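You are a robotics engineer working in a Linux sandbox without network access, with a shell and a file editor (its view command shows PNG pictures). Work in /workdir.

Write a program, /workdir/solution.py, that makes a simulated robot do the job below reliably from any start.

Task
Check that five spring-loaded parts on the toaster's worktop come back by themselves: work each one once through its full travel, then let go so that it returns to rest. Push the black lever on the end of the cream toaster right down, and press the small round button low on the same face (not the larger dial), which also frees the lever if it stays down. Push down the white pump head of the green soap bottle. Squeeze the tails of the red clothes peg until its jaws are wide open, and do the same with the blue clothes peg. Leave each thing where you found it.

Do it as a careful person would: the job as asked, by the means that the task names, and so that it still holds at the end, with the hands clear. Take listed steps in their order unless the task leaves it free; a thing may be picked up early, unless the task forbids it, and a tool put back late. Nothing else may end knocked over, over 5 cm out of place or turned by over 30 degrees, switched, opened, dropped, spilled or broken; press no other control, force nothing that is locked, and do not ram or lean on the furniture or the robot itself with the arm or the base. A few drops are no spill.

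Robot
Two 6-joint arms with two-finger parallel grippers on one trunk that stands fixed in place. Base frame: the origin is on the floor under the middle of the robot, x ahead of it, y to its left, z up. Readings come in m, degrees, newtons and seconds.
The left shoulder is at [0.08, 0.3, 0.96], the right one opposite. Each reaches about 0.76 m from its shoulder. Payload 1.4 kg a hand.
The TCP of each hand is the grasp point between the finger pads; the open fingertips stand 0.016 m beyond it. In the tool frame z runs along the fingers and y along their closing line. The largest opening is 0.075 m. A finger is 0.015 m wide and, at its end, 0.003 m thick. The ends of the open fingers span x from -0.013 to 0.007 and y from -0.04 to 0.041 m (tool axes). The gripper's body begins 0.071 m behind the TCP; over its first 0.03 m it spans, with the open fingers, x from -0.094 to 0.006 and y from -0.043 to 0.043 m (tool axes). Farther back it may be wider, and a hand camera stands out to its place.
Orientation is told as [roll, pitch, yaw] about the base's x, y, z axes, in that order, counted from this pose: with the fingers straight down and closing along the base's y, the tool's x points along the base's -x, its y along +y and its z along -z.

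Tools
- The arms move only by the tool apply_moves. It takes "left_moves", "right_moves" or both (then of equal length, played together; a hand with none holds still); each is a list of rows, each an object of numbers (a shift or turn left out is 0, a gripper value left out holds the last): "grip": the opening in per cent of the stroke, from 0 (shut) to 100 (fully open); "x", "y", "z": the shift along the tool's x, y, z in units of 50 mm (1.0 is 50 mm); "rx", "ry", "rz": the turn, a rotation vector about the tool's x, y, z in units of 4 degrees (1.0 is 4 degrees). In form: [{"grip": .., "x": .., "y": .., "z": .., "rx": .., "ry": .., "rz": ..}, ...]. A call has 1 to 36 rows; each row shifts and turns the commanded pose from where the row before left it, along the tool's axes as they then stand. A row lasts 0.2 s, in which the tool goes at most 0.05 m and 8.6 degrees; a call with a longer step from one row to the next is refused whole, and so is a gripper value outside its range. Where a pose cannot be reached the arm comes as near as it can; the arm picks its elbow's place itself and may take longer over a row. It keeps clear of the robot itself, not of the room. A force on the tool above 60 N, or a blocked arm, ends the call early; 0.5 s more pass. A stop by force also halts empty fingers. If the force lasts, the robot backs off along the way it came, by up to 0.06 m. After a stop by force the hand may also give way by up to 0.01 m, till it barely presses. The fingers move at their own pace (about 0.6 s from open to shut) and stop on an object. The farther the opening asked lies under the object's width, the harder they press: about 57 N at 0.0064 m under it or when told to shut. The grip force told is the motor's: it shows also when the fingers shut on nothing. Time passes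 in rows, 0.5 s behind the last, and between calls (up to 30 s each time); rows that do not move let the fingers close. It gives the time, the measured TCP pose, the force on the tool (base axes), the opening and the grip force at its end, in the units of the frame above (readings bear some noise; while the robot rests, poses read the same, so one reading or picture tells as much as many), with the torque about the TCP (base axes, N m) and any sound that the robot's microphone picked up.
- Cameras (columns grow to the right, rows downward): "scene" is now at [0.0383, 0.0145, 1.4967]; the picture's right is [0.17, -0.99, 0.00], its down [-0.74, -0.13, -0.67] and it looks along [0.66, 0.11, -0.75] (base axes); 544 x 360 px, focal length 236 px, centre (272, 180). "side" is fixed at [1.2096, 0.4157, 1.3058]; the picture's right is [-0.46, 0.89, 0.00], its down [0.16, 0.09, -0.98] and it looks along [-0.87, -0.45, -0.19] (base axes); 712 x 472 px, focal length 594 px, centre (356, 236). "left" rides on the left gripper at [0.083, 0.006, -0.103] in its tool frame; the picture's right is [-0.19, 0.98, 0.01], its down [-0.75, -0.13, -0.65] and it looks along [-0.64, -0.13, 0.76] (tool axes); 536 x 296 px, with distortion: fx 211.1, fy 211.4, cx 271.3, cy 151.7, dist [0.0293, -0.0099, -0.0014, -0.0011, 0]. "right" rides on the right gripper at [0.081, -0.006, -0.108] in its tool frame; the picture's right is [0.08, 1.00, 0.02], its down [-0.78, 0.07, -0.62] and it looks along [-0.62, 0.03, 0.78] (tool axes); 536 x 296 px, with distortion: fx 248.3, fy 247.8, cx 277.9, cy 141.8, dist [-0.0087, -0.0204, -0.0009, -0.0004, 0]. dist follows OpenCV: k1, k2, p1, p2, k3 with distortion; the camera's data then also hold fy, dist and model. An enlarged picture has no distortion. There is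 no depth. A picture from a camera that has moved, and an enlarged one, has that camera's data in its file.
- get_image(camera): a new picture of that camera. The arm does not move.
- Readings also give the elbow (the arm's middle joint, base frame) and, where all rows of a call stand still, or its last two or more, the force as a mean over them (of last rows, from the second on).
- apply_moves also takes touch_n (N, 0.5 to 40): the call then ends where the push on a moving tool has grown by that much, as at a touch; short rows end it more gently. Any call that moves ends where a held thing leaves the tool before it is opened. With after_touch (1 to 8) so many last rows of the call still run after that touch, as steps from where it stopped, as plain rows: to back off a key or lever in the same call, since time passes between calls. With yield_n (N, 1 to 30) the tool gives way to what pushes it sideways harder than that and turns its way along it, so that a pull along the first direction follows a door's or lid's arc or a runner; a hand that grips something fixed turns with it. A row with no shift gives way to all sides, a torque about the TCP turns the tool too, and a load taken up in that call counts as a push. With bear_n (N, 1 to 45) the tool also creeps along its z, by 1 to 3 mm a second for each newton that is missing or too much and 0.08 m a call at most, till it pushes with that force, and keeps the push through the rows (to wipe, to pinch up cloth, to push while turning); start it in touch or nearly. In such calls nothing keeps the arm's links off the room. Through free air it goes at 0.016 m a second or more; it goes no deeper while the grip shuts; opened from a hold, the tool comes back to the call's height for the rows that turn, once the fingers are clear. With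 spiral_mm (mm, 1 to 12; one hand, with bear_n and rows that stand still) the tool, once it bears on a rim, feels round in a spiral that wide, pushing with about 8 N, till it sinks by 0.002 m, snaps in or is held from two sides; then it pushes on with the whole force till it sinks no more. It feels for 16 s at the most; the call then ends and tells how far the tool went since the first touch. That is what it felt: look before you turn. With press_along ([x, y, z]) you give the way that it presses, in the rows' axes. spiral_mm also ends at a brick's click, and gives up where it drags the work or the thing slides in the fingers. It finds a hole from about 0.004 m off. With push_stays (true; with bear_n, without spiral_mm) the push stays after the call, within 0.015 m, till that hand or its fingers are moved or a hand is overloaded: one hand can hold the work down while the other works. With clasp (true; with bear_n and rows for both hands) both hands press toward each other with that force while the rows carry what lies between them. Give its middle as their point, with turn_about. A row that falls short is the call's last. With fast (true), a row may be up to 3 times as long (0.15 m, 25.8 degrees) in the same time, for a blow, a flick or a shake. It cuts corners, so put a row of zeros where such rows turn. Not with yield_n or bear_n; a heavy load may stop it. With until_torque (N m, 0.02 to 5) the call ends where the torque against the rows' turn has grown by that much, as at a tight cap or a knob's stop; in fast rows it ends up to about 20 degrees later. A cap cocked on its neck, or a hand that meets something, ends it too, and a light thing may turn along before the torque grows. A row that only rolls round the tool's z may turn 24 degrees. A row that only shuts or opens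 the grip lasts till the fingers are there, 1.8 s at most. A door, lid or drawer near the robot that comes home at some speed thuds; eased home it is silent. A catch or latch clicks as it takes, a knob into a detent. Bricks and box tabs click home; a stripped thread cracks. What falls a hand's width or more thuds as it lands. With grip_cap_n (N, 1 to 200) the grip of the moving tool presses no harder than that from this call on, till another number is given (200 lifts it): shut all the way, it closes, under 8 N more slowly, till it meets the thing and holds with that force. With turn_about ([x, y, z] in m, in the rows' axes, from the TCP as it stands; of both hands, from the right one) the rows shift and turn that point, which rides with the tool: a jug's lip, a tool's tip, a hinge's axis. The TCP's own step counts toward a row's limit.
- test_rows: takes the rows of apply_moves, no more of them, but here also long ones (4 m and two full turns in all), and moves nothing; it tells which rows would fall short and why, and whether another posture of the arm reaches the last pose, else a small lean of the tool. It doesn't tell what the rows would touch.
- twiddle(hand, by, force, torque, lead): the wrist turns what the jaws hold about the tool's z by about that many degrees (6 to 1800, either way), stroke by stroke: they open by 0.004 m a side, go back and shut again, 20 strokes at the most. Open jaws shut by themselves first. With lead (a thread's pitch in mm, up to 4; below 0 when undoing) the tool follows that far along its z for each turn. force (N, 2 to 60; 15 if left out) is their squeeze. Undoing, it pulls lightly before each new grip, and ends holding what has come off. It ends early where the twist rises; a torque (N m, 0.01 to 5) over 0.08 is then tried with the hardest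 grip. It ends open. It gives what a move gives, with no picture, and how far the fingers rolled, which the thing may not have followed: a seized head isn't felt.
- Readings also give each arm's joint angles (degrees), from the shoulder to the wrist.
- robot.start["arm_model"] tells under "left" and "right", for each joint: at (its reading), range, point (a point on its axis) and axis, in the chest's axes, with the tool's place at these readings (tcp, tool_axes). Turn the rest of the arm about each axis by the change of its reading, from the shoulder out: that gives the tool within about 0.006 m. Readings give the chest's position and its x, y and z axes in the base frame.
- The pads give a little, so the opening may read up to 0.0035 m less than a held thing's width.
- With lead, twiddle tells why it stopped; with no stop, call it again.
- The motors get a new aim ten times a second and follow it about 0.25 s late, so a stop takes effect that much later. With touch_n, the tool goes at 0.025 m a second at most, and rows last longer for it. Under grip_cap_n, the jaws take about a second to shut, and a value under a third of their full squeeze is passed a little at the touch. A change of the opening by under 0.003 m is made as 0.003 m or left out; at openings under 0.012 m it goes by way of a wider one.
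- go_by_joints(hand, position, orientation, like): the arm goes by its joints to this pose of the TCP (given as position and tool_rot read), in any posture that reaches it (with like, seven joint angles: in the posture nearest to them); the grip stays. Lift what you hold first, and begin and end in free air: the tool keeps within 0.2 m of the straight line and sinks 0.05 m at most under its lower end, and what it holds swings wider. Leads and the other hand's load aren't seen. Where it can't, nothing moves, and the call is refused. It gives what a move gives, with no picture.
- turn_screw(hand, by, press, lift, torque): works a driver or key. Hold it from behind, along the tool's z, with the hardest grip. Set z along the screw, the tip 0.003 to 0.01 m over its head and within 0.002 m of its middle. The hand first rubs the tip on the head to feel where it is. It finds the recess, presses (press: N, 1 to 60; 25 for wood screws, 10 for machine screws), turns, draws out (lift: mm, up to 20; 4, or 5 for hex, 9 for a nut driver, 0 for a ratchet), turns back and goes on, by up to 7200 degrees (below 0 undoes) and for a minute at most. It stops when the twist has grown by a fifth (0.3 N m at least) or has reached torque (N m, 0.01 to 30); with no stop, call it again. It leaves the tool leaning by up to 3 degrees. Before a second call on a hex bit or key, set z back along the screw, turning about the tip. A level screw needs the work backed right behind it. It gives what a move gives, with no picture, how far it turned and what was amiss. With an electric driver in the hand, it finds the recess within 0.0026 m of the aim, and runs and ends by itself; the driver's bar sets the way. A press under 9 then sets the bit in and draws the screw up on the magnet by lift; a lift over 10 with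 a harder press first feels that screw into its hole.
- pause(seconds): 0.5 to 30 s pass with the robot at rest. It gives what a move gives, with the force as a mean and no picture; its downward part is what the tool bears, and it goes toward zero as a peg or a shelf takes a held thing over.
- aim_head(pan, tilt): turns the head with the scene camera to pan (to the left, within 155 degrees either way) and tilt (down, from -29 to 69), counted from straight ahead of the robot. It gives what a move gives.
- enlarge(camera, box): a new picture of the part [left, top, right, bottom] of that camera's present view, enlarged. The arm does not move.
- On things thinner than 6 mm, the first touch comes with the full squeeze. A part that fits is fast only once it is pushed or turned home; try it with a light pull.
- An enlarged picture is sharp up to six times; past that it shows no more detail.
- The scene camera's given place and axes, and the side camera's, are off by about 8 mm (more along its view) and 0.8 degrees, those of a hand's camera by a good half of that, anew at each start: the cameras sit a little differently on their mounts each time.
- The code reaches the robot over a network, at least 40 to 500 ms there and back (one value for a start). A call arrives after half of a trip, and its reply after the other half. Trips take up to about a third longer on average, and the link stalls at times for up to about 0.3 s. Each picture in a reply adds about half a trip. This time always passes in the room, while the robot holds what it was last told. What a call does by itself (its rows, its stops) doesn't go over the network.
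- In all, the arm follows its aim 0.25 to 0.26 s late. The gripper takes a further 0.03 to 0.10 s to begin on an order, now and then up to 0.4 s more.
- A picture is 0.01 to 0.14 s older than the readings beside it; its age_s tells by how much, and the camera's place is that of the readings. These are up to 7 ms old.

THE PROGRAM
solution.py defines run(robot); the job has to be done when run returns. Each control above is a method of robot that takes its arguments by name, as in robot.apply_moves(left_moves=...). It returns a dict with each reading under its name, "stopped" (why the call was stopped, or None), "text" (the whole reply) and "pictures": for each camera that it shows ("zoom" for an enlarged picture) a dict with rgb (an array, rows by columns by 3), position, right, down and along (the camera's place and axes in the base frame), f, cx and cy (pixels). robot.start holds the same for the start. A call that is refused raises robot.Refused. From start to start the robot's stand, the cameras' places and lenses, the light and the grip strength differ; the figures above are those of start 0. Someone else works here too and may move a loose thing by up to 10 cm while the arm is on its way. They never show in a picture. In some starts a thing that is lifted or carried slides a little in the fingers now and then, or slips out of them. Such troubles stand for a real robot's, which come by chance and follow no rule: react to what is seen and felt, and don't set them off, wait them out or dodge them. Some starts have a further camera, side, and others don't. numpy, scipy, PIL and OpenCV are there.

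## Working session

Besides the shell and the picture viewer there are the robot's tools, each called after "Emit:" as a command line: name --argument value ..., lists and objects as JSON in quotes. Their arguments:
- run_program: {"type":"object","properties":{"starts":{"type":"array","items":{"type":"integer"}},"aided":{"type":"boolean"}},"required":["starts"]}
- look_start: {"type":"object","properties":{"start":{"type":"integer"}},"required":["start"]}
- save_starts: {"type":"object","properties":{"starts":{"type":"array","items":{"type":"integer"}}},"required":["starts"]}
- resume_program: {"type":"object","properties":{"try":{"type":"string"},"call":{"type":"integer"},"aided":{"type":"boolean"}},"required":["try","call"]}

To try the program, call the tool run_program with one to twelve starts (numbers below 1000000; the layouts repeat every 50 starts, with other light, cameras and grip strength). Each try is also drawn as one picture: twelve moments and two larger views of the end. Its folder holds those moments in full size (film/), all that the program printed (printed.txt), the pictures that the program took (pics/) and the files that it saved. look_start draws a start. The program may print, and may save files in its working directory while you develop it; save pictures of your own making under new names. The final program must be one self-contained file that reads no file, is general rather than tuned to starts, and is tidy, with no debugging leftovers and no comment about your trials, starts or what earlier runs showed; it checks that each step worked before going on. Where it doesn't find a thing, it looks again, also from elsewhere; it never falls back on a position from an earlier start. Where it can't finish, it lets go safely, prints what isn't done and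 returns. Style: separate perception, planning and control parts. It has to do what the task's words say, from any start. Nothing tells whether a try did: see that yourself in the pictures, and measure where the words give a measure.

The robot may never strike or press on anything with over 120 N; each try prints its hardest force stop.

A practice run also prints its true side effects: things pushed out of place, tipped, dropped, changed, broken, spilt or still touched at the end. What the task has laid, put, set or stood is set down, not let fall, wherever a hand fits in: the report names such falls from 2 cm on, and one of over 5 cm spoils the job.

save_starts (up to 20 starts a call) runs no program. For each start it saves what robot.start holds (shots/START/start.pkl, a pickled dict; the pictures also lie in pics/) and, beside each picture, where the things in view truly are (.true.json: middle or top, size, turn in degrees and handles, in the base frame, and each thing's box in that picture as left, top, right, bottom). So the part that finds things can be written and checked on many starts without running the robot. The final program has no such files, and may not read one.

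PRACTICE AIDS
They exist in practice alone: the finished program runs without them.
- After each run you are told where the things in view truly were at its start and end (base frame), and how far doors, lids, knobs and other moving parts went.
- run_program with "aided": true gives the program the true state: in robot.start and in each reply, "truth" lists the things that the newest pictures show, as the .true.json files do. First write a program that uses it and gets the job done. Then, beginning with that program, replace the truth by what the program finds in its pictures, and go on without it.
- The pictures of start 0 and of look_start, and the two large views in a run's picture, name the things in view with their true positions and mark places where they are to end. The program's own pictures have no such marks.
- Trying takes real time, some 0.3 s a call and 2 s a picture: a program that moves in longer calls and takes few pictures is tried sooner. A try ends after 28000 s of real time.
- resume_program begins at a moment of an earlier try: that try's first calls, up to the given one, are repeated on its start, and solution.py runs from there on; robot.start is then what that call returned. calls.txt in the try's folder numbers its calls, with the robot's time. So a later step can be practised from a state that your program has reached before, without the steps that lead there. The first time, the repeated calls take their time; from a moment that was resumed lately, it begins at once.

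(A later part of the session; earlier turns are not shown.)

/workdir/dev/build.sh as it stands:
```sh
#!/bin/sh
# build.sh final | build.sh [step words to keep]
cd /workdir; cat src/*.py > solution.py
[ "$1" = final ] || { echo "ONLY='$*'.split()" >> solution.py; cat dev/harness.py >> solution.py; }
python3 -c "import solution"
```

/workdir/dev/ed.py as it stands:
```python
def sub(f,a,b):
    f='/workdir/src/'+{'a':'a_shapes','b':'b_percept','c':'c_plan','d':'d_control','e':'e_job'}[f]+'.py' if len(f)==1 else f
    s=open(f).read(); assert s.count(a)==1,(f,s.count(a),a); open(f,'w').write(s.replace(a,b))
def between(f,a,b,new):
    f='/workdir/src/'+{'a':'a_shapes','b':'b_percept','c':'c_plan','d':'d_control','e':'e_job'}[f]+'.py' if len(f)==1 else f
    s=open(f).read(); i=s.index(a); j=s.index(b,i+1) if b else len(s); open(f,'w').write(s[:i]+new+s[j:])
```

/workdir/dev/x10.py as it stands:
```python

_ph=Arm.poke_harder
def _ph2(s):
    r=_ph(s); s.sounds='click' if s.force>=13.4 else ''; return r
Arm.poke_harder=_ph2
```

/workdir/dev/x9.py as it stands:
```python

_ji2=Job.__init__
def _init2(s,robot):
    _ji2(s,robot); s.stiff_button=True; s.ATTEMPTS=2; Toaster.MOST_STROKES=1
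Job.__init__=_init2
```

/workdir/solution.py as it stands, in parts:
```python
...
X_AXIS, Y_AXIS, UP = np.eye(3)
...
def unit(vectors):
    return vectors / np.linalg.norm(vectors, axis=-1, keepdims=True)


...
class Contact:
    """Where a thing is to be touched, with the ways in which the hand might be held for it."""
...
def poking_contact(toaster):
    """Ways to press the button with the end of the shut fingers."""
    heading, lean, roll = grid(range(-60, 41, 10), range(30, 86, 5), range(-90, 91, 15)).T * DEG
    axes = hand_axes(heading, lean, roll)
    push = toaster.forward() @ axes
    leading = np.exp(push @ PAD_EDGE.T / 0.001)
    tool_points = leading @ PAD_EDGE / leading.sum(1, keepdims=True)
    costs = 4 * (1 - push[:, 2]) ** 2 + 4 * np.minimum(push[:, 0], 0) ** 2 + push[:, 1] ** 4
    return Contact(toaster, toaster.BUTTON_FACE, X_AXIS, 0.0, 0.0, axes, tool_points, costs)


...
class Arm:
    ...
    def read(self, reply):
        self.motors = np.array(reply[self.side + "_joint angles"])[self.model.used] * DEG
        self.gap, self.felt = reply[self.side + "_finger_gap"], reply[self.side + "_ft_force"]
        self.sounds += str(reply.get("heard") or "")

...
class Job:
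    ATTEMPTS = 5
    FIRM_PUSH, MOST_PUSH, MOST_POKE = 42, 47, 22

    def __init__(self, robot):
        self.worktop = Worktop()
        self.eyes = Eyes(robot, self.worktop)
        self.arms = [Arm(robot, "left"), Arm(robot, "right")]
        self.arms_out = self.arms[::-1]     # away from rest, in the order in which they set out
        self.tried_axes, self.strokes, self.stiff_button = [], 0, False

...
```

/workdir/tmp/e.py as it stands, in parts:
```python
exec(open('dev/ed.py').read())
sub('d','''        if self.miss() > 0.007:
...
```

```bash
cd /workdir && for s in 536427 34 3 12; do echo; grep -E "PRINT|STOP.*row|DID|Traceback|END" runs/082_start$s/events.txt | cut -c1-170; done
```

```text
 45 DID lean_home  [('r', 24.2, 0.0, [-1.6, -0.7, -76.4])] [0.076, -0.0, -0.0, -0.0, -0.0]
 70 DID press_button toaster [('r', 10.5, 0.0, [4.8, -0.3, 0.0])] [-0.0, 0.0008, -0.0, -0.0, -0.0]
 70 PRINT toaster button: it is stiff and not yet home; the toaster has to be held
127 DID press_button toaster [('l', 18.0, 0.0, [3.0, 2.4, 1.5]), ('r', -9.1, 0.0104, [-6.0, 2.4, 0.9])] [-0.0, 0.002, -0.0, -0.0, -0.0]
157 DID lean_home  [('l', 42.0, 0.0, [-0.1, 1.8, -15.2])] [-0.0, -0.0, 0.016, -0.0, -0.0]
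187 DID squeeze red peg [('r', 0.0, 0.0079, [-0.8, -1.6, 1.3])] [-0.0, -0.0, -0.0, 16.0, -0.0]
216 DID squeeze blue peg [('r', 0.0, 0.0081, [-2.9, -4.9, -1.6])] [-0.0, -0.0, -0.0, -0.0, 16.0]
234 PRINT All five parts came back.
234 END t 382.9 cpu 46 moved [('toas', 1, 0), ('soap', 0, 0), ('red ', 4, 2), ('blue', 5, -1)]

 48 DID lean_home  [('r', 35.4, 0.0, [-1.3, 0.4, -76.4])] [0.0759, -0.0, -0.0, -0.0, -0.0]
 75 DID press_button toaster [('r', 13.5, 0.0, [6.4, 0.3, 3.0])] [-0.0, 0.0009, -0.0, -0.0, -0.0]
 75 PRINT toaster button: it is stiff and not yet home; the toaster has to be held
134 DID press_button toaster [('l', 22.5, 0.0, [4.0, 1.2, 0.6]), ('r', -11.6, 0.0106, [-8.1, 5.0, 2.6])] [-0.0, 0.0019, -0.0, -0.0, -0.0]
134 PRINT toaster button: it is stiff and not yet home; the toaster has to be held
198 DID press_button toaster [('l', 22.5, 0.0, [4.6, 2.7, -1.6]), ('r', -11.6, 0.0106, [-7.5, 2.9, 5.9])] [-0.0, 0.0017, -0.0, -0.0, -0.0]
228 DID lean_home  [('l', 42.0, 0.0, [0.4, 1.8, -16.2])] [-0.0, -0.0, 0.016, -0.0, -0.0]
256 DID squeeze red peg [('l', 0.0, 0.0086, [-1.3, -2.7, -0.9])] [-0.0, -0.0, -0.0, 16.0, -0.0]
284 DID squeeze blue peg [('r', 0.0, 0.0079, [-1.8, 0.4, -1.1])] [-0.0, -0.0, -0.0, -0.0, 16.0]
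302 PRINT All five parts came back.
302 END t 436.1 cpu 51 moved [('toas', 1, -1), ('soap', 0, 1), ('red ', 4, 0), ('blue', 1, 1)]

 36 DID lean_home  [('r', 8.0, 0.0, [-0.2, -1.9, -76.0])] [0.076, -0.0, -0.0, -0.0, -0.0]
 62 DID press_button toaster [('r', 12.0, 0.0, [4.9, -2.3, 0.1])] [-0.0, 0.0009, -0.0, -0.0, -0.0]
 62 PRINT toaster button: it is stiff and not yet home; the toaster has to be held
123 DID press_button toaster [('l', 22.5, 0.0, [4.7, -1.1, -0.2]), ('r', -11.6, 0.0105, [-5.8, 3.5, 4.2])] [-0.0, 0.0019, -0.0, -0.0, -0.0]
164 DID lean_home  [('l', 25.7, 0.0, [-0.2, -0.3, -18.3]), ('r', 16.3, 0.0, [-0.2, -1.0, -22.7])] [-0.0, -0.0, 0.016, -0.0, -0.0]
196 DID squeeze red peg [('r', 0.0, 0.007, [0.8, -4.5, -1.7])] [-0.0, -0.0, -0.0, 16.0, -0.0]
225 DID squeeze blue peg [('r', 0.0, 0.0066, [-0.2, -8.4, -1.0])] [-0.0, -0.0, -0.0, -0.0, 16.0]
243 PRINT All five parts came back.
243 END t 359.7 cpu 45 moved [('toas', 3, 0), ('soap', 0, 0), ('red ', 4, 1), ('blue', 7, -1)]

 51 DID lean_home  [('r', 29.3, 0.0, [0.1, -0.7, -76.3])] [0.076, -0.0, -0.0, -0.0, -0.0]
 75 DID press_button toaster [('r', 9.0, 0.0, [4.6, -2.2, 0.2])] [-0.0, 0.0009, -0.0, -0.0, -0.0]
 75 PRINT toaster button: it is stiff and not yet home; the toaster has to be held
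124 DID press_button toaster [('l', 15.0, 0.0, [4.1, 0.2, -0.3]), ('r', -7.4, 0.0104, [-5.3, 2.5, 1.6])] [-0.0, 0.002, -0.0, -0.0, -0.0]
154 DID lean_home  [('l', 41.0, 0.0, [-0.5, 0.6, -15.0])] [-0.0, -0.0, 0.016, -0.0, -0.0]
183 DID squeeze red peg [('l', 0.0, 0.0075, [-1.2, -3.1, -0.7])] [-0.0, -0.0, -0.0, 16.0, -0.0]
212 DID squeeze blue peg [('r', 0.0, 0.0075, [-0.3, -2.4, -2.5])] [-0.0, -0.0, -0.0, -0.0, 16.0]
230 PRINT All five parts came back.
230 END t 357.2 cpu 46 moved [('toas', 0, 0), ('soap', 1, 1), ('red ', 1, -1), ('blue', 3, 1)]
```

```bash
cd /workdir && cp -r src src_v12a && python3 - <<'E'
exec(open('dev/ed.py').read())
sub('c','''    """Ways to press the button with the end of the shut fingers."""
''','''    """Ways to press the button with the end of the shut fingers; a level push would slip upward."""
''')
sub('c','''    return Contact(toaster, toaster.BUTTON_FACE, X_AXIS, 0.0, 0.0, axes, tool_points, costs)
''','''    direction = unit(X_AXIS - 0.15 * UP)
    return Contact(toaster, toaster.BUTTON_FACE, direction, 0.0, 0.0, axes, tool_points, costs)
''')
sub('e','MOST_POKE = 42, 47, 22','MOST_POKE = 42, 47, 25')
E
sed -i 's/s.ATTEMPTS=2/s.ATTEMPTS=4/' dev/x9.py; sh dev/build.sh button; cat dev/x9.py dev/x10.py >> solution.py
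```

```text
(no output)
```

Emit:
run_program --starts '[1,7,31,21,94]' --aided true

```text
start 1: the program ran to its end; ended at 98 s after 56 calls; force stops 0; side effects: none; picture: runs/083_start1/film.png
truly, at the start (base frame, m): toaster lever middle [0.713, -0.237, 1.033], slid to -0.0 (shut 0.0, open 0.076); washing-up liquid pump head middle [0.627, 0.12, 1.071], slid to -0.0 (shut 0.0, open 0.016); seventh clothes peg jaw middle [0.584, 0.077, 0.912], turned to -0.0 degrees (shut 0.0, open 16.0); ninth clothes peg jaw middle [0.492, -0.099, 0.912], turned to -0.0 degrees (shut 0.0, open 16.0); clothes peg middle [0.501, -0.095, 0.912], turned 32.0 degrees; toaster browning dial middle [0.621, -0.17, 0.945], turned to 100.0 degrees (shut 0.0, open 250.0); clothes peg middle [0.594, 0.078, 0.912], turned 11.0 degrees; washing-up liquid pump middle [0.642, 0.131, 0.974], turned -53.0 degrees; toaster middle [0.732, -0.261, 1.002], turned -141.0 degrees
truly, at the end (base frame, m): toaster lever middle [0.712, -0.237, 1.033], slid to -0.0 (shut 0.0, open 0.076); toaster cancel button middle [0.67, -0.136, 0.945], slid to -0.0 (shut 0.0, open 0.002); washing-up liquid pump head middle [0.627, 0.12, 1.071], slid to -0.0 (shut 0.0, open 0.016); seventh clothes peg jaw middle [0.584, 0.077, 0.912], turned to -0.0 degrees (shut 0.0, open 16.0); ninth clothes peg jaw middle [0.492, -0.099, 0.912], turned to -0.0 degrees (shut 0.0, open 16.0); clothes peg middle [0.501, -0.095, 0.912], turned 32.0 degrees; toaster browning dial middle [0.621, -0.17, 0.945], turned to 100.0 degrees (shut 0.0, open 250.0); washing-up liquid pump middle [0.642, 0.131, 0.974], turned -53.0 degrees; clothes peg middle [0.594, 0.078, 0.912], turned 11.0 degrees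; toaster middle [0.732, -0.261, 1.002], turned -141.0 degrees
truly, parts that move: toaster lever slides from 0 (shut) to 76 (open) mm: -0 at the start, -0 to 2.6 on the way, -0 at the end; washing-up liquid pump head slides from 0 (shut) to 16 (open) mm: -0 at the start, -0 to -0 on the way, -0 at the end; seventh clothes peg jaw turns from 0 (shut) to 16 (open) degrees: -0 at the start, -0 to -0 on the way, -0 at the end; ninth clothes peg jaw turns from 0 (shut) to 16 (open) degrees: -0 at the start, -0 to -0 on the way, -0 at the end; toaster browning dial turns from 0 (shut) to 250 (open) degrees: 100 at the start, 100 to 100 on the way, 100 at the end; toaster cancel button slides from 0 (shut) to 2 (open) mm: -0 at the start, -0 to -0 on the way, -0 at the end; kettle switch turns from 0 (shut) to 14 (open) degrees: 0 at the start, 0 to 0 on the way, 0 at the end; kettle lid turns from 0 (shut) to 82 (open) degrees: -0 at the start, -0 to -0 on the way, -0 at the end

start 7: the program ran to its end; ended at 135 s after 80 calls; force stops 0; side effects: none; picture: runs/083_start7/film.png
truly, at the start (base frame, m): toaster lever middle [0.634, -0.26, 1.032], slid to -0.0 (shut 0.0, open 0.076); toaster cancel button middle [0.583, -0.163, 0.944], slid to -0.0 (shut 0.0, open 0.002); washing-up liquid pump head middle [0.607, 0.064, 1.07], slid to -0.0 (shut 0.0, open 0.016); seventh clothes peg jaw middle [0.515, 0.046, 0.911], turned to -0.0 degrees (shut 0.0, open 16.0); ninth clothes peg jaw middle [0.434, -0.177, 0.911], turned to -0.0 degrees (shut 0.0, open 16.0); clothes peg middle [0.436, -0.168, 0.911], turned 83.0 degrees; toaster browning dial middle [0.537, -0.201, 0.944], turned to 100.0 degrees (shut 0.0, open 250.0); clothes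 peg middle [0.521, 0.053, 0.911], turned 52.0 degrees; washing-up liquid pump middle [0.625, 0.068, 0.973], turned -77.0 degrees; toaster middle [0.655, -0.283, 1.001], turned -136.0 degrees; saucepan middle [0.698, 0.252, 0.954], turned 174.0 degrees; saucepan lid middle [0.781, 0.244, 1.021], turned 174.0 degrees
truly, at the end (base frame, m): toaster lever middle [0.631, -0.264, 1.032], slid to -0.0 (shut 0.0, open 0.076); toaster cancel button middle [0.582, -0.166, 0.944], slid to -0.0 (shut 0.0, open 0.002); washing-up liquid pump head middle [0.607, 0.064, 1.07], slid to -0.0 (shut 0.0, open 0.016); seventh clothes peg jaw middle [0.515, 0.046, 0.911], turned to -0.0 degrees (shut 0.0, open 16.0); ninth clothes peg jaw middle [0.434, -0.177, 0.911], turned to -0.0 degrees (shut 0.0, open 16.0); clothes peg middle [0.436, -0.168, 0.911], turned 83.0 degrees; toaster browning dial middle [0.535, -0.204, 0.944], turned to 100.0 degrees (shut 0.0, open 250.0); toaster middle [0.652, -0.287, 1.001], turned -138.0 degrees; clothes peg middle [0.521, 0.053, 0.911], turned 52.0 degrees; hood isolator switch middle [0.676, -0.508, 1.202], turned to 0.0 degrees (shut 0.0, open 50.0); fridge isolator switch middle [0.705, -0.481, 1.202], turned to 0.0 degrees (shut 0.0, open 50.0); washing-up liquid pump middle [0.625, 0.068, 0.973], turned -77.0 degrees; oven isolator switch middle [0.734, -0.453, 1.202], turned to 0.0 degrees (shut 0.0, open 50.0); saucepan middle [0.698, 0.252, 0.954], turned 174.0 degrees; dishwasher isolator switch middle [0.763, -0.426, 1.202], turned to 0.0 degrees (shut 0.0, open 50.0)
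truly, parts that move: toaster lever slides from 0 (shut) to 76 (open) mm: -0 at the start, -0 to 2 on the way, -0 at the end; toaster cancel button slides from 0 (shut) to 2 (open) mm: -0 at the start, -0 to 1.9 on the way, -0 at the end; washing-up liquid pump head slides from 0 (shut) to 16 (open) mm: -0 at the start, -0 to -0 on the way, -0 at the end; seventh clothes peg jaw turns from 0 (shut) to 16 (open) degrees: -0 at the start, -0 to -0 on the way, -0 at the end; ninth clothes peg jaw turns from 0 (shut) to 16 (open) degrees: -0 at the start, -0 to -0 on the way, -0 at the end; toaster browning dial turns from 0 (shut) to 250 (open) degrees: 100 at the start, 100 to 100 on the way, 100 at the end; hood isolator switch turns from 0 (shut) to 50 (open) degrees: 0 at the start, 0 to 0 on the way, 0 at the end; fridge isolator switch turns from 0 (shut) to 50 (open) degrees: 0 at the start, 0 to 0 on the way, 0 at the end

start 31: the program ran to its end; ended at 133 s after 77 calls; force stops 0; side effects: none; picture: runs/083_start31/film.png
truly, at the start (base frame, m): toaster lever middle [0.654, -0.116, 1.033], slid to -0.0 (shut 0.0, open 0.076); toaster cancel button middle [0.59, -0.028, 0.944], slid to -0.0 (shut 0.0, open 0.002); washing-up liquid pump head middle [0.499, 0.215, 1.07], slid to -0.0 (shut 0.0, open 0.016); seventh clothes peg jaw middle [0.452, 0.115, 0.912], turned to -0.0 degrees (shut 0.0, open 16.0); ninth clothes peg jaw middle [0.442, -0.002, 0.912], turned to -0.0 degrees (shut 0.0, open 16.0); washing-up liquid pump middle [0.503, 0.233, 0.974], turned -12.0 degrees; clothes peg middle [0.462, 0.116, 0.912], turned 11.0 degrees; toaster browning dial middle [0.55, -0.073, 0.944], turned to 100.0 degrees (shut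 0.0, open 250.0); clothes peg middle [0.443, 0.008, 0.912], turned 88.0 degrees; toaster middle [0.679, -0.136, 1.001], turned -128.0 degrees; baking cupboard right door middle [0.394, 0.114, 0.505], turned to 0.0 degrees (shut 0.0, open 100.0)
truly, at the end (base frame, m): toaster lever middle [0.654, -0.117, 1.033], slid to -0.0 (shut 0.0, open 0.076); toaster cancel button middle [0.589, -0.028, 0.944], slid to -0.0 (shut 0.0, open 0.002); washing-up liquid pump head middle [0.499, 0.215, 1.07], slid to -0.0 (shut 0.0, open 0.016); seventh clothes peg jaw middle [0.452, 0.115, 0.912], turned to -0.0 degrees (shut 0.0, open 16.0); ninth clothes peg jaw middle [0.442, -0.002, 0.912], turned to -0.0 degrees (shut 0.0, open 16.0); washing-up liquid pump middle [0.503, 0.233, 0.974], turned -12.0 degrees; clothes peg middle [0.462, 0.116, 0.912], turned 11.0 degrees; toaster browning dial middle [0.549, -0.073, 0.944], turned to 100.0 degrees (shut 0.0, open 250.0); clothes peg middle [0.443, 0.008, 0.912], turned 88.0 degrees; toaster middle [0.678, -0.136, 1.001], turned -128.0 degrees; hood isolator switch middle [0.733, -0.356, 1.202], turned to 0.0 degrees (shut 0.0, open 50.0); fridge isolator switch middle [0.758, -0.324, 1.202], turned to 0.0 degrees (shut 0.0, open 50.0); saucepan middle [0.741, 0.327, 0.955], turned -124.0 degrees; saucepan lid middle [0.787, 0.396, 1.022], turned -124.0 degrees
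truly, parts that move: toaster lever slides from 0 (shut) to 76 (open) mm: -0 at the start, -0 to -0 on the way, -0 at the end; toaster cancel button slides from 0 (shut) to 2 (open) mm: -0 at the start, -0 to 2 on the way, -0 at the end; washing-up liquid pump head slides from 0 (shut) to 16 (open) mm: -0 at the start, -0 to -0 on the way, -0 at the end; seventh clothes peg jaw turns from 0 (shut) to 16 (open) degrees: -0 at the start, -0 to -0 on the way, -0 at the end; ninth clothes peg jaw turns from 0 (shut) to 16 (open) degrees: -0 at the start, -0 to -0 on the way, -0 at the end; toaster browning dial turns from 0 (shut) to 250 (open) degrees: 100 at the start, 100 to 100 on the way, 100 at the end; baking cupboard right door turns from 0 (shut) to 100 (open) degrees: 0 at the start, 0 to 0 on the way, 0 at the end; hood isolator switch turns from 0 (shut) to 50 (open) degrees: 0 at the start, 0 to 0 on the way, 0 at the end

start 21: the program ran to its end; ended at 111 s after 72 calls; force stops 0; side effects: none; picture: runs/083_start21/film.png
truly, at the start (base frame, m): toaster lever middle [0.654, -0.197, 1.027], slid to -0.0 (shut 0.0, open 0.076); toaster cancel button middle [0.608, -0.097, 0.939], slid to -0.0 (shut 0.0, open 0.002); washing-up liquid pump head middle [0.644, 0.136, 1.065], slid to -0.0 (shut 0.0, open 0.016); seventh clothes peg jaw middle [0.514, 0.057, 0.906], turned to -0.0 degrees (shut 0.0, open 16.0); ninth clothes peg jaw middle [0.496, -0.011, 0.906], turned to -0.0 degrees (shut 0.0, open 16.0); toaster browning dial middle [0.56, -0.133, 0.939], turned to 100.0 degrees (shut 0.0, open 250.0); clothes peg middle [0.519, 0.065, 0.906], turned 65.0 degrees; toaster middle [0.674, -0.22, 0.996], turned -139.0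 degrees; clothes peg middle [0.5, -0.003, 0.906], turned 66.0 degrees; washing-up liquid pump middle [0.662, 0.133, 0.969], turned -100.0 degrees; baking cupboard right door middle [0.444, 0.081, 0.5], turned to 0.0 degrees (shut 0.0, open 100.0)
truly, at the end (base frame, m): toaster lever middle [0.654, -0.197, 1.027], slid to -0.0 (shut 0.0, open 0.076); toaster cancel button middle [0.608, -0.097, 0.939], slid to -0.0 (shut 0.0, open 0.002); washing-up liquid pump head middle [0.644, 0.136, 1.065], slid to -0.0 (shut 0.0, open 0.016); seventh clothes peg jaw middle [0.514, 0.057, 0.906], turned to -0.0 degrees (shut 0.0, open 16.0); ninth clothes peg jaw middle [0.496, -0.011, 0.906], turned to -0.0 degrees (shut 0.0, open 16.0); toaster browning dial middle [0.56, -0.133, 0.939], turned to 100.0 degrees (shut 0.0, open 250.0); toaster middle [0.674, -0.22, 0.996], turned -139.0 degrees; clothes peg middle [0.519, 0.065, 0.906], turned 65.0 degrees; hood isolator switch middle [0.684, -0.447, 1.197], turned to 0.0 degrees (shut 0.0, open 50.0); fridge isolator switch middle [0.714, -0.421, 1.197], turned to 0.0 degrees (shut 0.0, open 50.0); washing-up liquid pump middle [0.662, 0.133, 0.969], turned -100.0 degrees; clothes peg middle [0.5, -0.003, 0.906], turned 66.0 degrees; oven isolator switch middle [0.745, -0.394, 1.197], turned to 0.0 degrees (shut 0.0, open 50.0); dishwasher isolator switch middle [0.775, -0.368, 1.197], turned to 0.0 degrees (shut 0.0, open 50.0)
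truly, parts that move: toaster lever slides from 0 (shut) to 76 (open) mm: -0 at the start, -0 to -0 on the way, -0 at the end; toaster cancel button slides from 0 (shut) to 2 (open) mm: -0 at the start, -0 to 2 on the way, -0 at the end; washing-up liquid pump head slides from 0 (shut) to 16 (open) mm: -0 at the start, -0 to -0 on the way, -0 at the end; seventh clothes peg jaw turns from 0 (shut) to 16 (open) degrees: -0 at the start, -0 to -0 on the way, -0 at the end; ninth clothes peg jaw turns from 0 (shut) to 16 (open) degrees: -0 at the start, -0 to -0 on the way, -0 at the end; toaster browning dial turns from 0 (shut) to 250 (open) degrees: 100 at the start, 100 to 100 on the way, 100 at the end; baking cupboard right door turns from 0 (shut) to 100 (open) degrees: 0 at the start, 0 to 0 on the way, 0 at the end; hood isolator switch turns from 0 (shut) to 50 (open) degrees: 0 at the start, 0 to 0 on the way, 0 at the end

start 94: the program ran to its end; ended at 118 s after 66 calls; force stops 0; side effects: none; picture: runs/083_start94/film.png
truly, at the start (base frame, m): toaster lever middle [0.671, -0.162, 1.038], slid to -0.0 (shut 0.0, open 0.076); washing-up liquid pump head middle [0.569, 0.191, 1.076], slid to -0.0 (shut 0.0, open 0.016); seventh clothes peg jaw middle [0.586, 0.089, 0.917], turned to -0.0 degrees (shut 0.0, open 16.0); ninth clothes peg jaw middle [0.43, -0.079, 0.917], turned to -0.0 degrees (shut 0.0, open 16.0); washing-up liquid pump middle [0.576, 0.208, 0.979], turned -25.0 degrees; clothes peg middle [0.439, -0.08, 0.917], turned 0.0 degrees; toaster browning dial middle [0.569, -0.113, 0.95], turned to 100.0 degrees (shut 0.0, open 250.0); clothes peg middle [0.588, 0.098, 0.917], turned 89.0 degrees; toaster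 middle [0.695, -0.182, 1.007], turned -131.0 degrees; baking cupboard right door middle [0.422, 0.081, 0.511], turned to 0.0 degrees (shut 0.0, open 100.0)
truly, at the end (base frame, m): toaster lever middle [0.667, -0.168, 1.038], slid to -0.0 (shut 0.0, open 0.076); toaster cancel button middle [0.608, -0.075, 0.95], slid to -0.0 (shut 0.0, open 0.002); washing-up liquid pump head middle [0.569, 0.191, 1.076], slid to -0.0 (shut 0.0, open 0.016); seventh clothes peg jaw middle [0.586, 0.089, 0.917], turned to -0.0 degrees (shut 0.0, open 16.0); ninth clothes peg jaw middle [0.43, -0.079, 0.917], turned to -0.0 degrees (shut 0.0, open 16.0); washing-up liquid pump middle [0.576, 0.208, 0.979], turned -25.0 degrees; clothes peg middle [0.439, -0.08, 0.917], turned 0.0 degrees; toaster browning dial middle [0.565, -0.117, 0.95], turned to 100.0 degrees (shut 0.0, open 250.0); clothes peg middle [0.588, 0.098, 0.917], turned 89.0 degrees; toaster middle [0.69, -0.189, 1.007], turned -132.0 degrees; hood isolator switch middle [0.739, -0.405, 1.208], turned to 0.0 degrees (shut 0.0, open 50.0); fridge isolator switch middle [0.765, -0.374, 1.208], turned to 0.0 degrees (shut 0.0, open 50.0)
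truly, parts that move: toaster lever slides from 0 (shut) to 76 (open) mm: -0 at the start, -0 to -0 on the way, -0 at the end; washing-up liquid pump head slides from 0 (shut) to 16 (open) mm: -0 at the start, -0 to -0 on the way, -0 at the end; seventh clothes peg jaw turns from 0 (shut) to 16 (open) degrees: -0 at the start, -0 to -0 on the way, -0 at the end; ninth clothes peg jaw turns from 0 (shut) to 16 (open) degrees: -0 at the start, -0 to -0 on the way, -0 at the end; toaster browning dial turns from 0 (shut) to 250 (open) degrees: 100 at the start, 100 to 100 on the way, 100 at the end; baking cupboard right door turns from 0 (shut) to 100 (open) degrees: 0 at the start, 0 to 0 on the way, 0 at the end; hood isolator switch turns from 0 (shut) to 50 (open) degrees: 0 at the start, 0 to 0 on the way, 0 at the end; fridge isolator switch turns from 0 (shut) to 50 (open) degrees: 0 at the start, 0 to 0 on the way, 0 at the end
```

```bash
cd /workdir && for s in 1 7 31 21 94; do echo; grep -E "PRINT|STOP.*row|Traceback|END" runs/083_start$s/events.txt | cut -c1-150; grep plan runs/083_start$s/events.txt | tail -1;  grep " bear [0-9]" runs/083_start$s/events.txt | sed -n '1p;9p;15,$p' | cut -c1-130; done
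```

```text
 46 PRINT toaster button: the button did not click
 56 PRINT Not done: toaster button
 56 END t 97.5 cpu 7 moved [('toas', 0, 0), ('soap', 0, 0), ('red ', 0, 0), ('blue', 0, 0)]
 26 plan toaster 10.6 [-30, 70, -90] tipover -70 askew -19
 34 bear 0.0 rel [-0.5, 0.3, -6.0] F [-2.6, 2.0, -0.3] [0.001, -0.0, -0.0, -0.0, -0.0] [0, 0, 0, 0]

 70 PRINT toaster button: the fingers slipped on the toaster
 80 PRINT Not done: toaster button
 80 END t 135.3 cpu 8 moved [('toas', 0, -2), ('soap', 0, 0), ('red ', 0, 0), ('blue', 0, 0)]
 28 plan toaster 12.9 [-40, 65, -75] tipover -61 askew -26
 38 bear 0.0 rel [-0.5, -0.2, -3.4] F [-6.1, 4.7, -0.3] [0.0004, -0.0, -0.0, -0.0, -0.0] [0, 0, 0, 0]
 54 bear 12.0 rel [4.3, 1.0, -10.4] F [-9.8, 9.8, -0.3] [-0.0, -0.0, -0.0, -0.0, -0.0] [2, 2, 0, -1]
 66 bear 21.0 rel [6.2, 2.7, -7.6] F [-16.5, 16.5, 1.3] [-0.0, -0.0, -0.0, -0.0, -0.0] [1, 1, 0, -1]
 68 bear 22.5 rel [7.0, 3.5, -8.1] F [-16.2, 16.0, 2.2] [-0.0, -0.0, -0.0, -0.0, -0.0] [0, -1, 0, -1]
 70 bear 24.0 rel [12.3, 23.6, -3.7] F [-11.2, 13.8, 0.8] [-0.0, -0.0, -0.0, -0.0, -0.0] [1, 0, 0, -2]

 77 PRINT All five parts came back.
 77 END t 130.7 cpu 9 moved [('toas', 1, 0), ('soap', 0, 0), ('red ', 0, 0), ('blue', 0, 0)]
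 26 plan toaster 12.1 [-30, 60, -60] tipover -49 askew -31
 34 bear 0.0 rel [-1.1, -0.3, -3.9] F [-5.8, 3.5, -0.9] [-0.0, -0.0, -0.0, -0.0, -0.0] [0, 0, 0, 0]
 50 bear 12.0 rel [2.1, 1.0, -1.4] F [-8.4, 6.2, 0.7] [-0.0, 0.002, -0.0, -0.0, -0.0] [0, 0, 0, 0]
 62 bear 21.0 rel [3.2, 0.1, -1.5] F [-15.1, 11.8, 4.8] [-0.0, 0.002, -0.0, -0.0, -0.0] [0, 0, 0, 0]
 64 bear 22.5 rel [3.2, 0.1, -1.5] F [-14.0, 12.0, 3.9] [-0.0, 0.002, -0.0, -0.0, -0.0] [0, 0, 0, 0]

 62 PRINT toaster button: it is stiff and not yet home; the toaster has to be held
 72 PRINT Not done: toaster button
 72 END t 111.2 cpu 8 moved [('toas', 0, 0), ('soap', 0, 0), ('red ', 0, 0), ('blue', 0, 0)]
 28 plan toaster 9.7 [-40, 65, -60] tipover -52 askew -26
 36 bear 0.0 rel [-0.4, 0.6, -1.4] F [-0.9, 1.1, -0.3] [-0.0, 0.0014, -0.0, -0.0, -0.0] [0, 0, 0, 0]
 52 bear 12.0 rel [1.9, -0.4, -5.2] F [-12.0, 10.6, -0.5] [-0.0, 0.002, -0.0, -0.0, -0.0] [0, 0, 0, 0]

 56 PRINT toaster button: it is stiff and not yet home; the toaster has to be held
 66 PRINT Not done: toaster button
 66 END t 118.2 cpu 7 moved [('toas', 6, -1), ('soap', 0, 0), ('red ', 0, 0), ('blue', 0, 0)]
 26 plan toaster 11.6 [-40, 70, -75] tipover -65 askew -19
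 34 bear 0.0 rel [-1.4, 1.0, -2.6] F [-6.5, 4.7, 1.1] [-0.0, 0.0006, -0.0, -0.0, -0.0] [0, 0, 0, 0]
 50 bear 12.0 rel [3.3, 1.9, -7.2] F [-0.2, 2.2, -1.4] [-0.0, 0.002, -0.0, -0.0, -0.0] [0, 0, 0, 0]
```

```bash
cd /workdir && cp src_v12a/*.py src/ && sh dev/build.sh final && cp solution.py solution_final_v12.py && md5sum solution.py && wc solution.py && diff -r src src_v12a; python -c "import ast;ast.parse(open('solution.py').read())"
```

```text
d10d5afb91d062d058352ae88ed9c194  solution.py
 1440  8039 70498 solution.py
```

```bash
cd /workdir && diff solution_final_v11.py solution_final_v12.py | head -400
```

```text
30,31c30,31
< class DeadEnd(Setback):
<     """A step went as far as it can; another try would go no farther."""
---
> class PushLimit(Setback):
>     """A pushing arm's aim can go no farther; the push stays as hard as it got."""
142a143
>     STANDS = 15     # the level push that it takes without sliding
150c151
<     LEVER_TOP = np.array([-0.016, 0, 0.163])
---
>     LEVER_TOP, LEVER_MIDDLE = np.array([(-0.016, 0, 0.163), (-0.017, 0, 0.158)])
729a731,742
> def level_axes(thing, aside):
>     """Tool axes for level fingers, one above the other, at an angle to a thing's x."""
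>     return hand_axes(thing.state[YAW] + aside, 90 * DEG, -90 * DEG)
> 
> 
> def holding_contact(toaster):
>     """Ways to bring the fingers over and under the lever, with the toaster's face in view."""
>     aside = np.arange(8, 33, 4) * DEG
>     return Contact(toaster, toaster.LEVER_MIDDLE, X_AXIS, 0.0, 0.035, level_axes(toaster, aside),
>                    np.tile(PAD_MIDDLE, (len(aside), 1)), -aside)
> 
> 
866a880,881
>         if trouble == "out of reach" and len(arms) == 1 and arms[0].force:
>             raise PushLimit("the arm can push no harder")
1055c1070
<         """Adds a little to a level push; tells whether the thing still stands fast."""
---
>         """Adds a little to a level push; tells whether the arm and the thing would stand more."""
1057c1072,1075
<         self.bear(before + 0.001, self.force + 1.5)
---
>         try:
>             self.bear(before + 0.001, self.force + 1.5)
>         except PushLimit:
>             return False
1077a1096,1097
>         if self.force < 0:
>             self.bear(self.depth())
1217c1237
<         self.tried_axes, self.strokes, self.setbacks = [], 0, 0
---
>         self.tried_axes, self.strokes, self.stiff_button = [], 0, False
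1233,1234c1253,1254
<         self.tried_axes, self.strokes, self.setbacks, worked = [], 0, 0, False
<         while not worked and self.setbacks < self.ATTEMPTS and self.strokes < thing.MOST_STROKES:
---
>         self.tried_axes, self.strokes, setbacks, worked = [], 0, 0, False
>         while not worked and setbacks < self.ATTEMPTS and self.strokes < thing.MOST_STROKES:
1242c1262
<                 self.setbacks += self.ATTEMPTS if isinstance(setback, DeadEnd) else 1
---
>                 setbacks += 1
1252a1273,1274
>         if all(arm.force for arm in self.arms):
>             play({arm: arm.up_stroke() for arm in self.arms})
1341,1344c1363,1364
<             if arm.approach.thing.state[TRAVEL] > bottle.STROKE - 0.002:
<                 return      # it was seen right down before the push was cut short
<             raise
<         play({hand: hand.up_stroke() for hand in hands})
---
>             if arm.approach.thing.state[TRAVEL] < bottle.STROKE - 0.002:
>                 raise       # the push was cut short before the head was seen right down
1357a1378
>         holder = self.hold_toaster(toaster) if self.stiff_button else None
1360c1381
<         arm.sounds, click, stands_fast = "", np.inf, True
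---
>         arm.sounds, click, may_go_on = "", np.inf, True
1362,1363c1383,1386
<         while arm.force < 6 or (stands_fast and arm.force < min(1.75 * click + 1.5, self.MOST_POKE)):
<             stands_fast = arm.poke_harder()
---
>         while arm.force < 6 or (may_go_on and arm.force < min(1.75 * click + 1.5, self.MOST_POKE)):
>             if holder:
>                 holder.bear(holder.depth(), -0.55 * arm.force)
>             may_go_on = arm.poke_harder()
1365a1389,1390
>                 if not holder and 1.75 * click > toaster.STANDS:
>                     break
1368,1369c1393,1405
<         if arm.force < 1.5 * click:
<             raise DeadEnd("it clicked, but is too stiff to go home before the toaster slides")
---
>         if arm.force < 1.65 * click:
>             self.stiff_button = True
>             raise Setback("it is stiff and not yet home; the toaster has to be held")
> 
>     def hold_toaster(self, toaster):
>         """Takes the toaster by its lever, with the hand swung aside to leave room at the button."""
>         arm = self.close_in(0.02, holding_contact(toaster))
>         arm.slide(arm.approach.place(0.02), level_axes(arm.approach.thing, 70 * DEG))
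>         arm.go(arm.approach.place())
>         arm.grip(0)
>         if not 0.006 < arm.gap < 0.016:
>             raise Setback("the fingers missed the lever")
>         return arm
```

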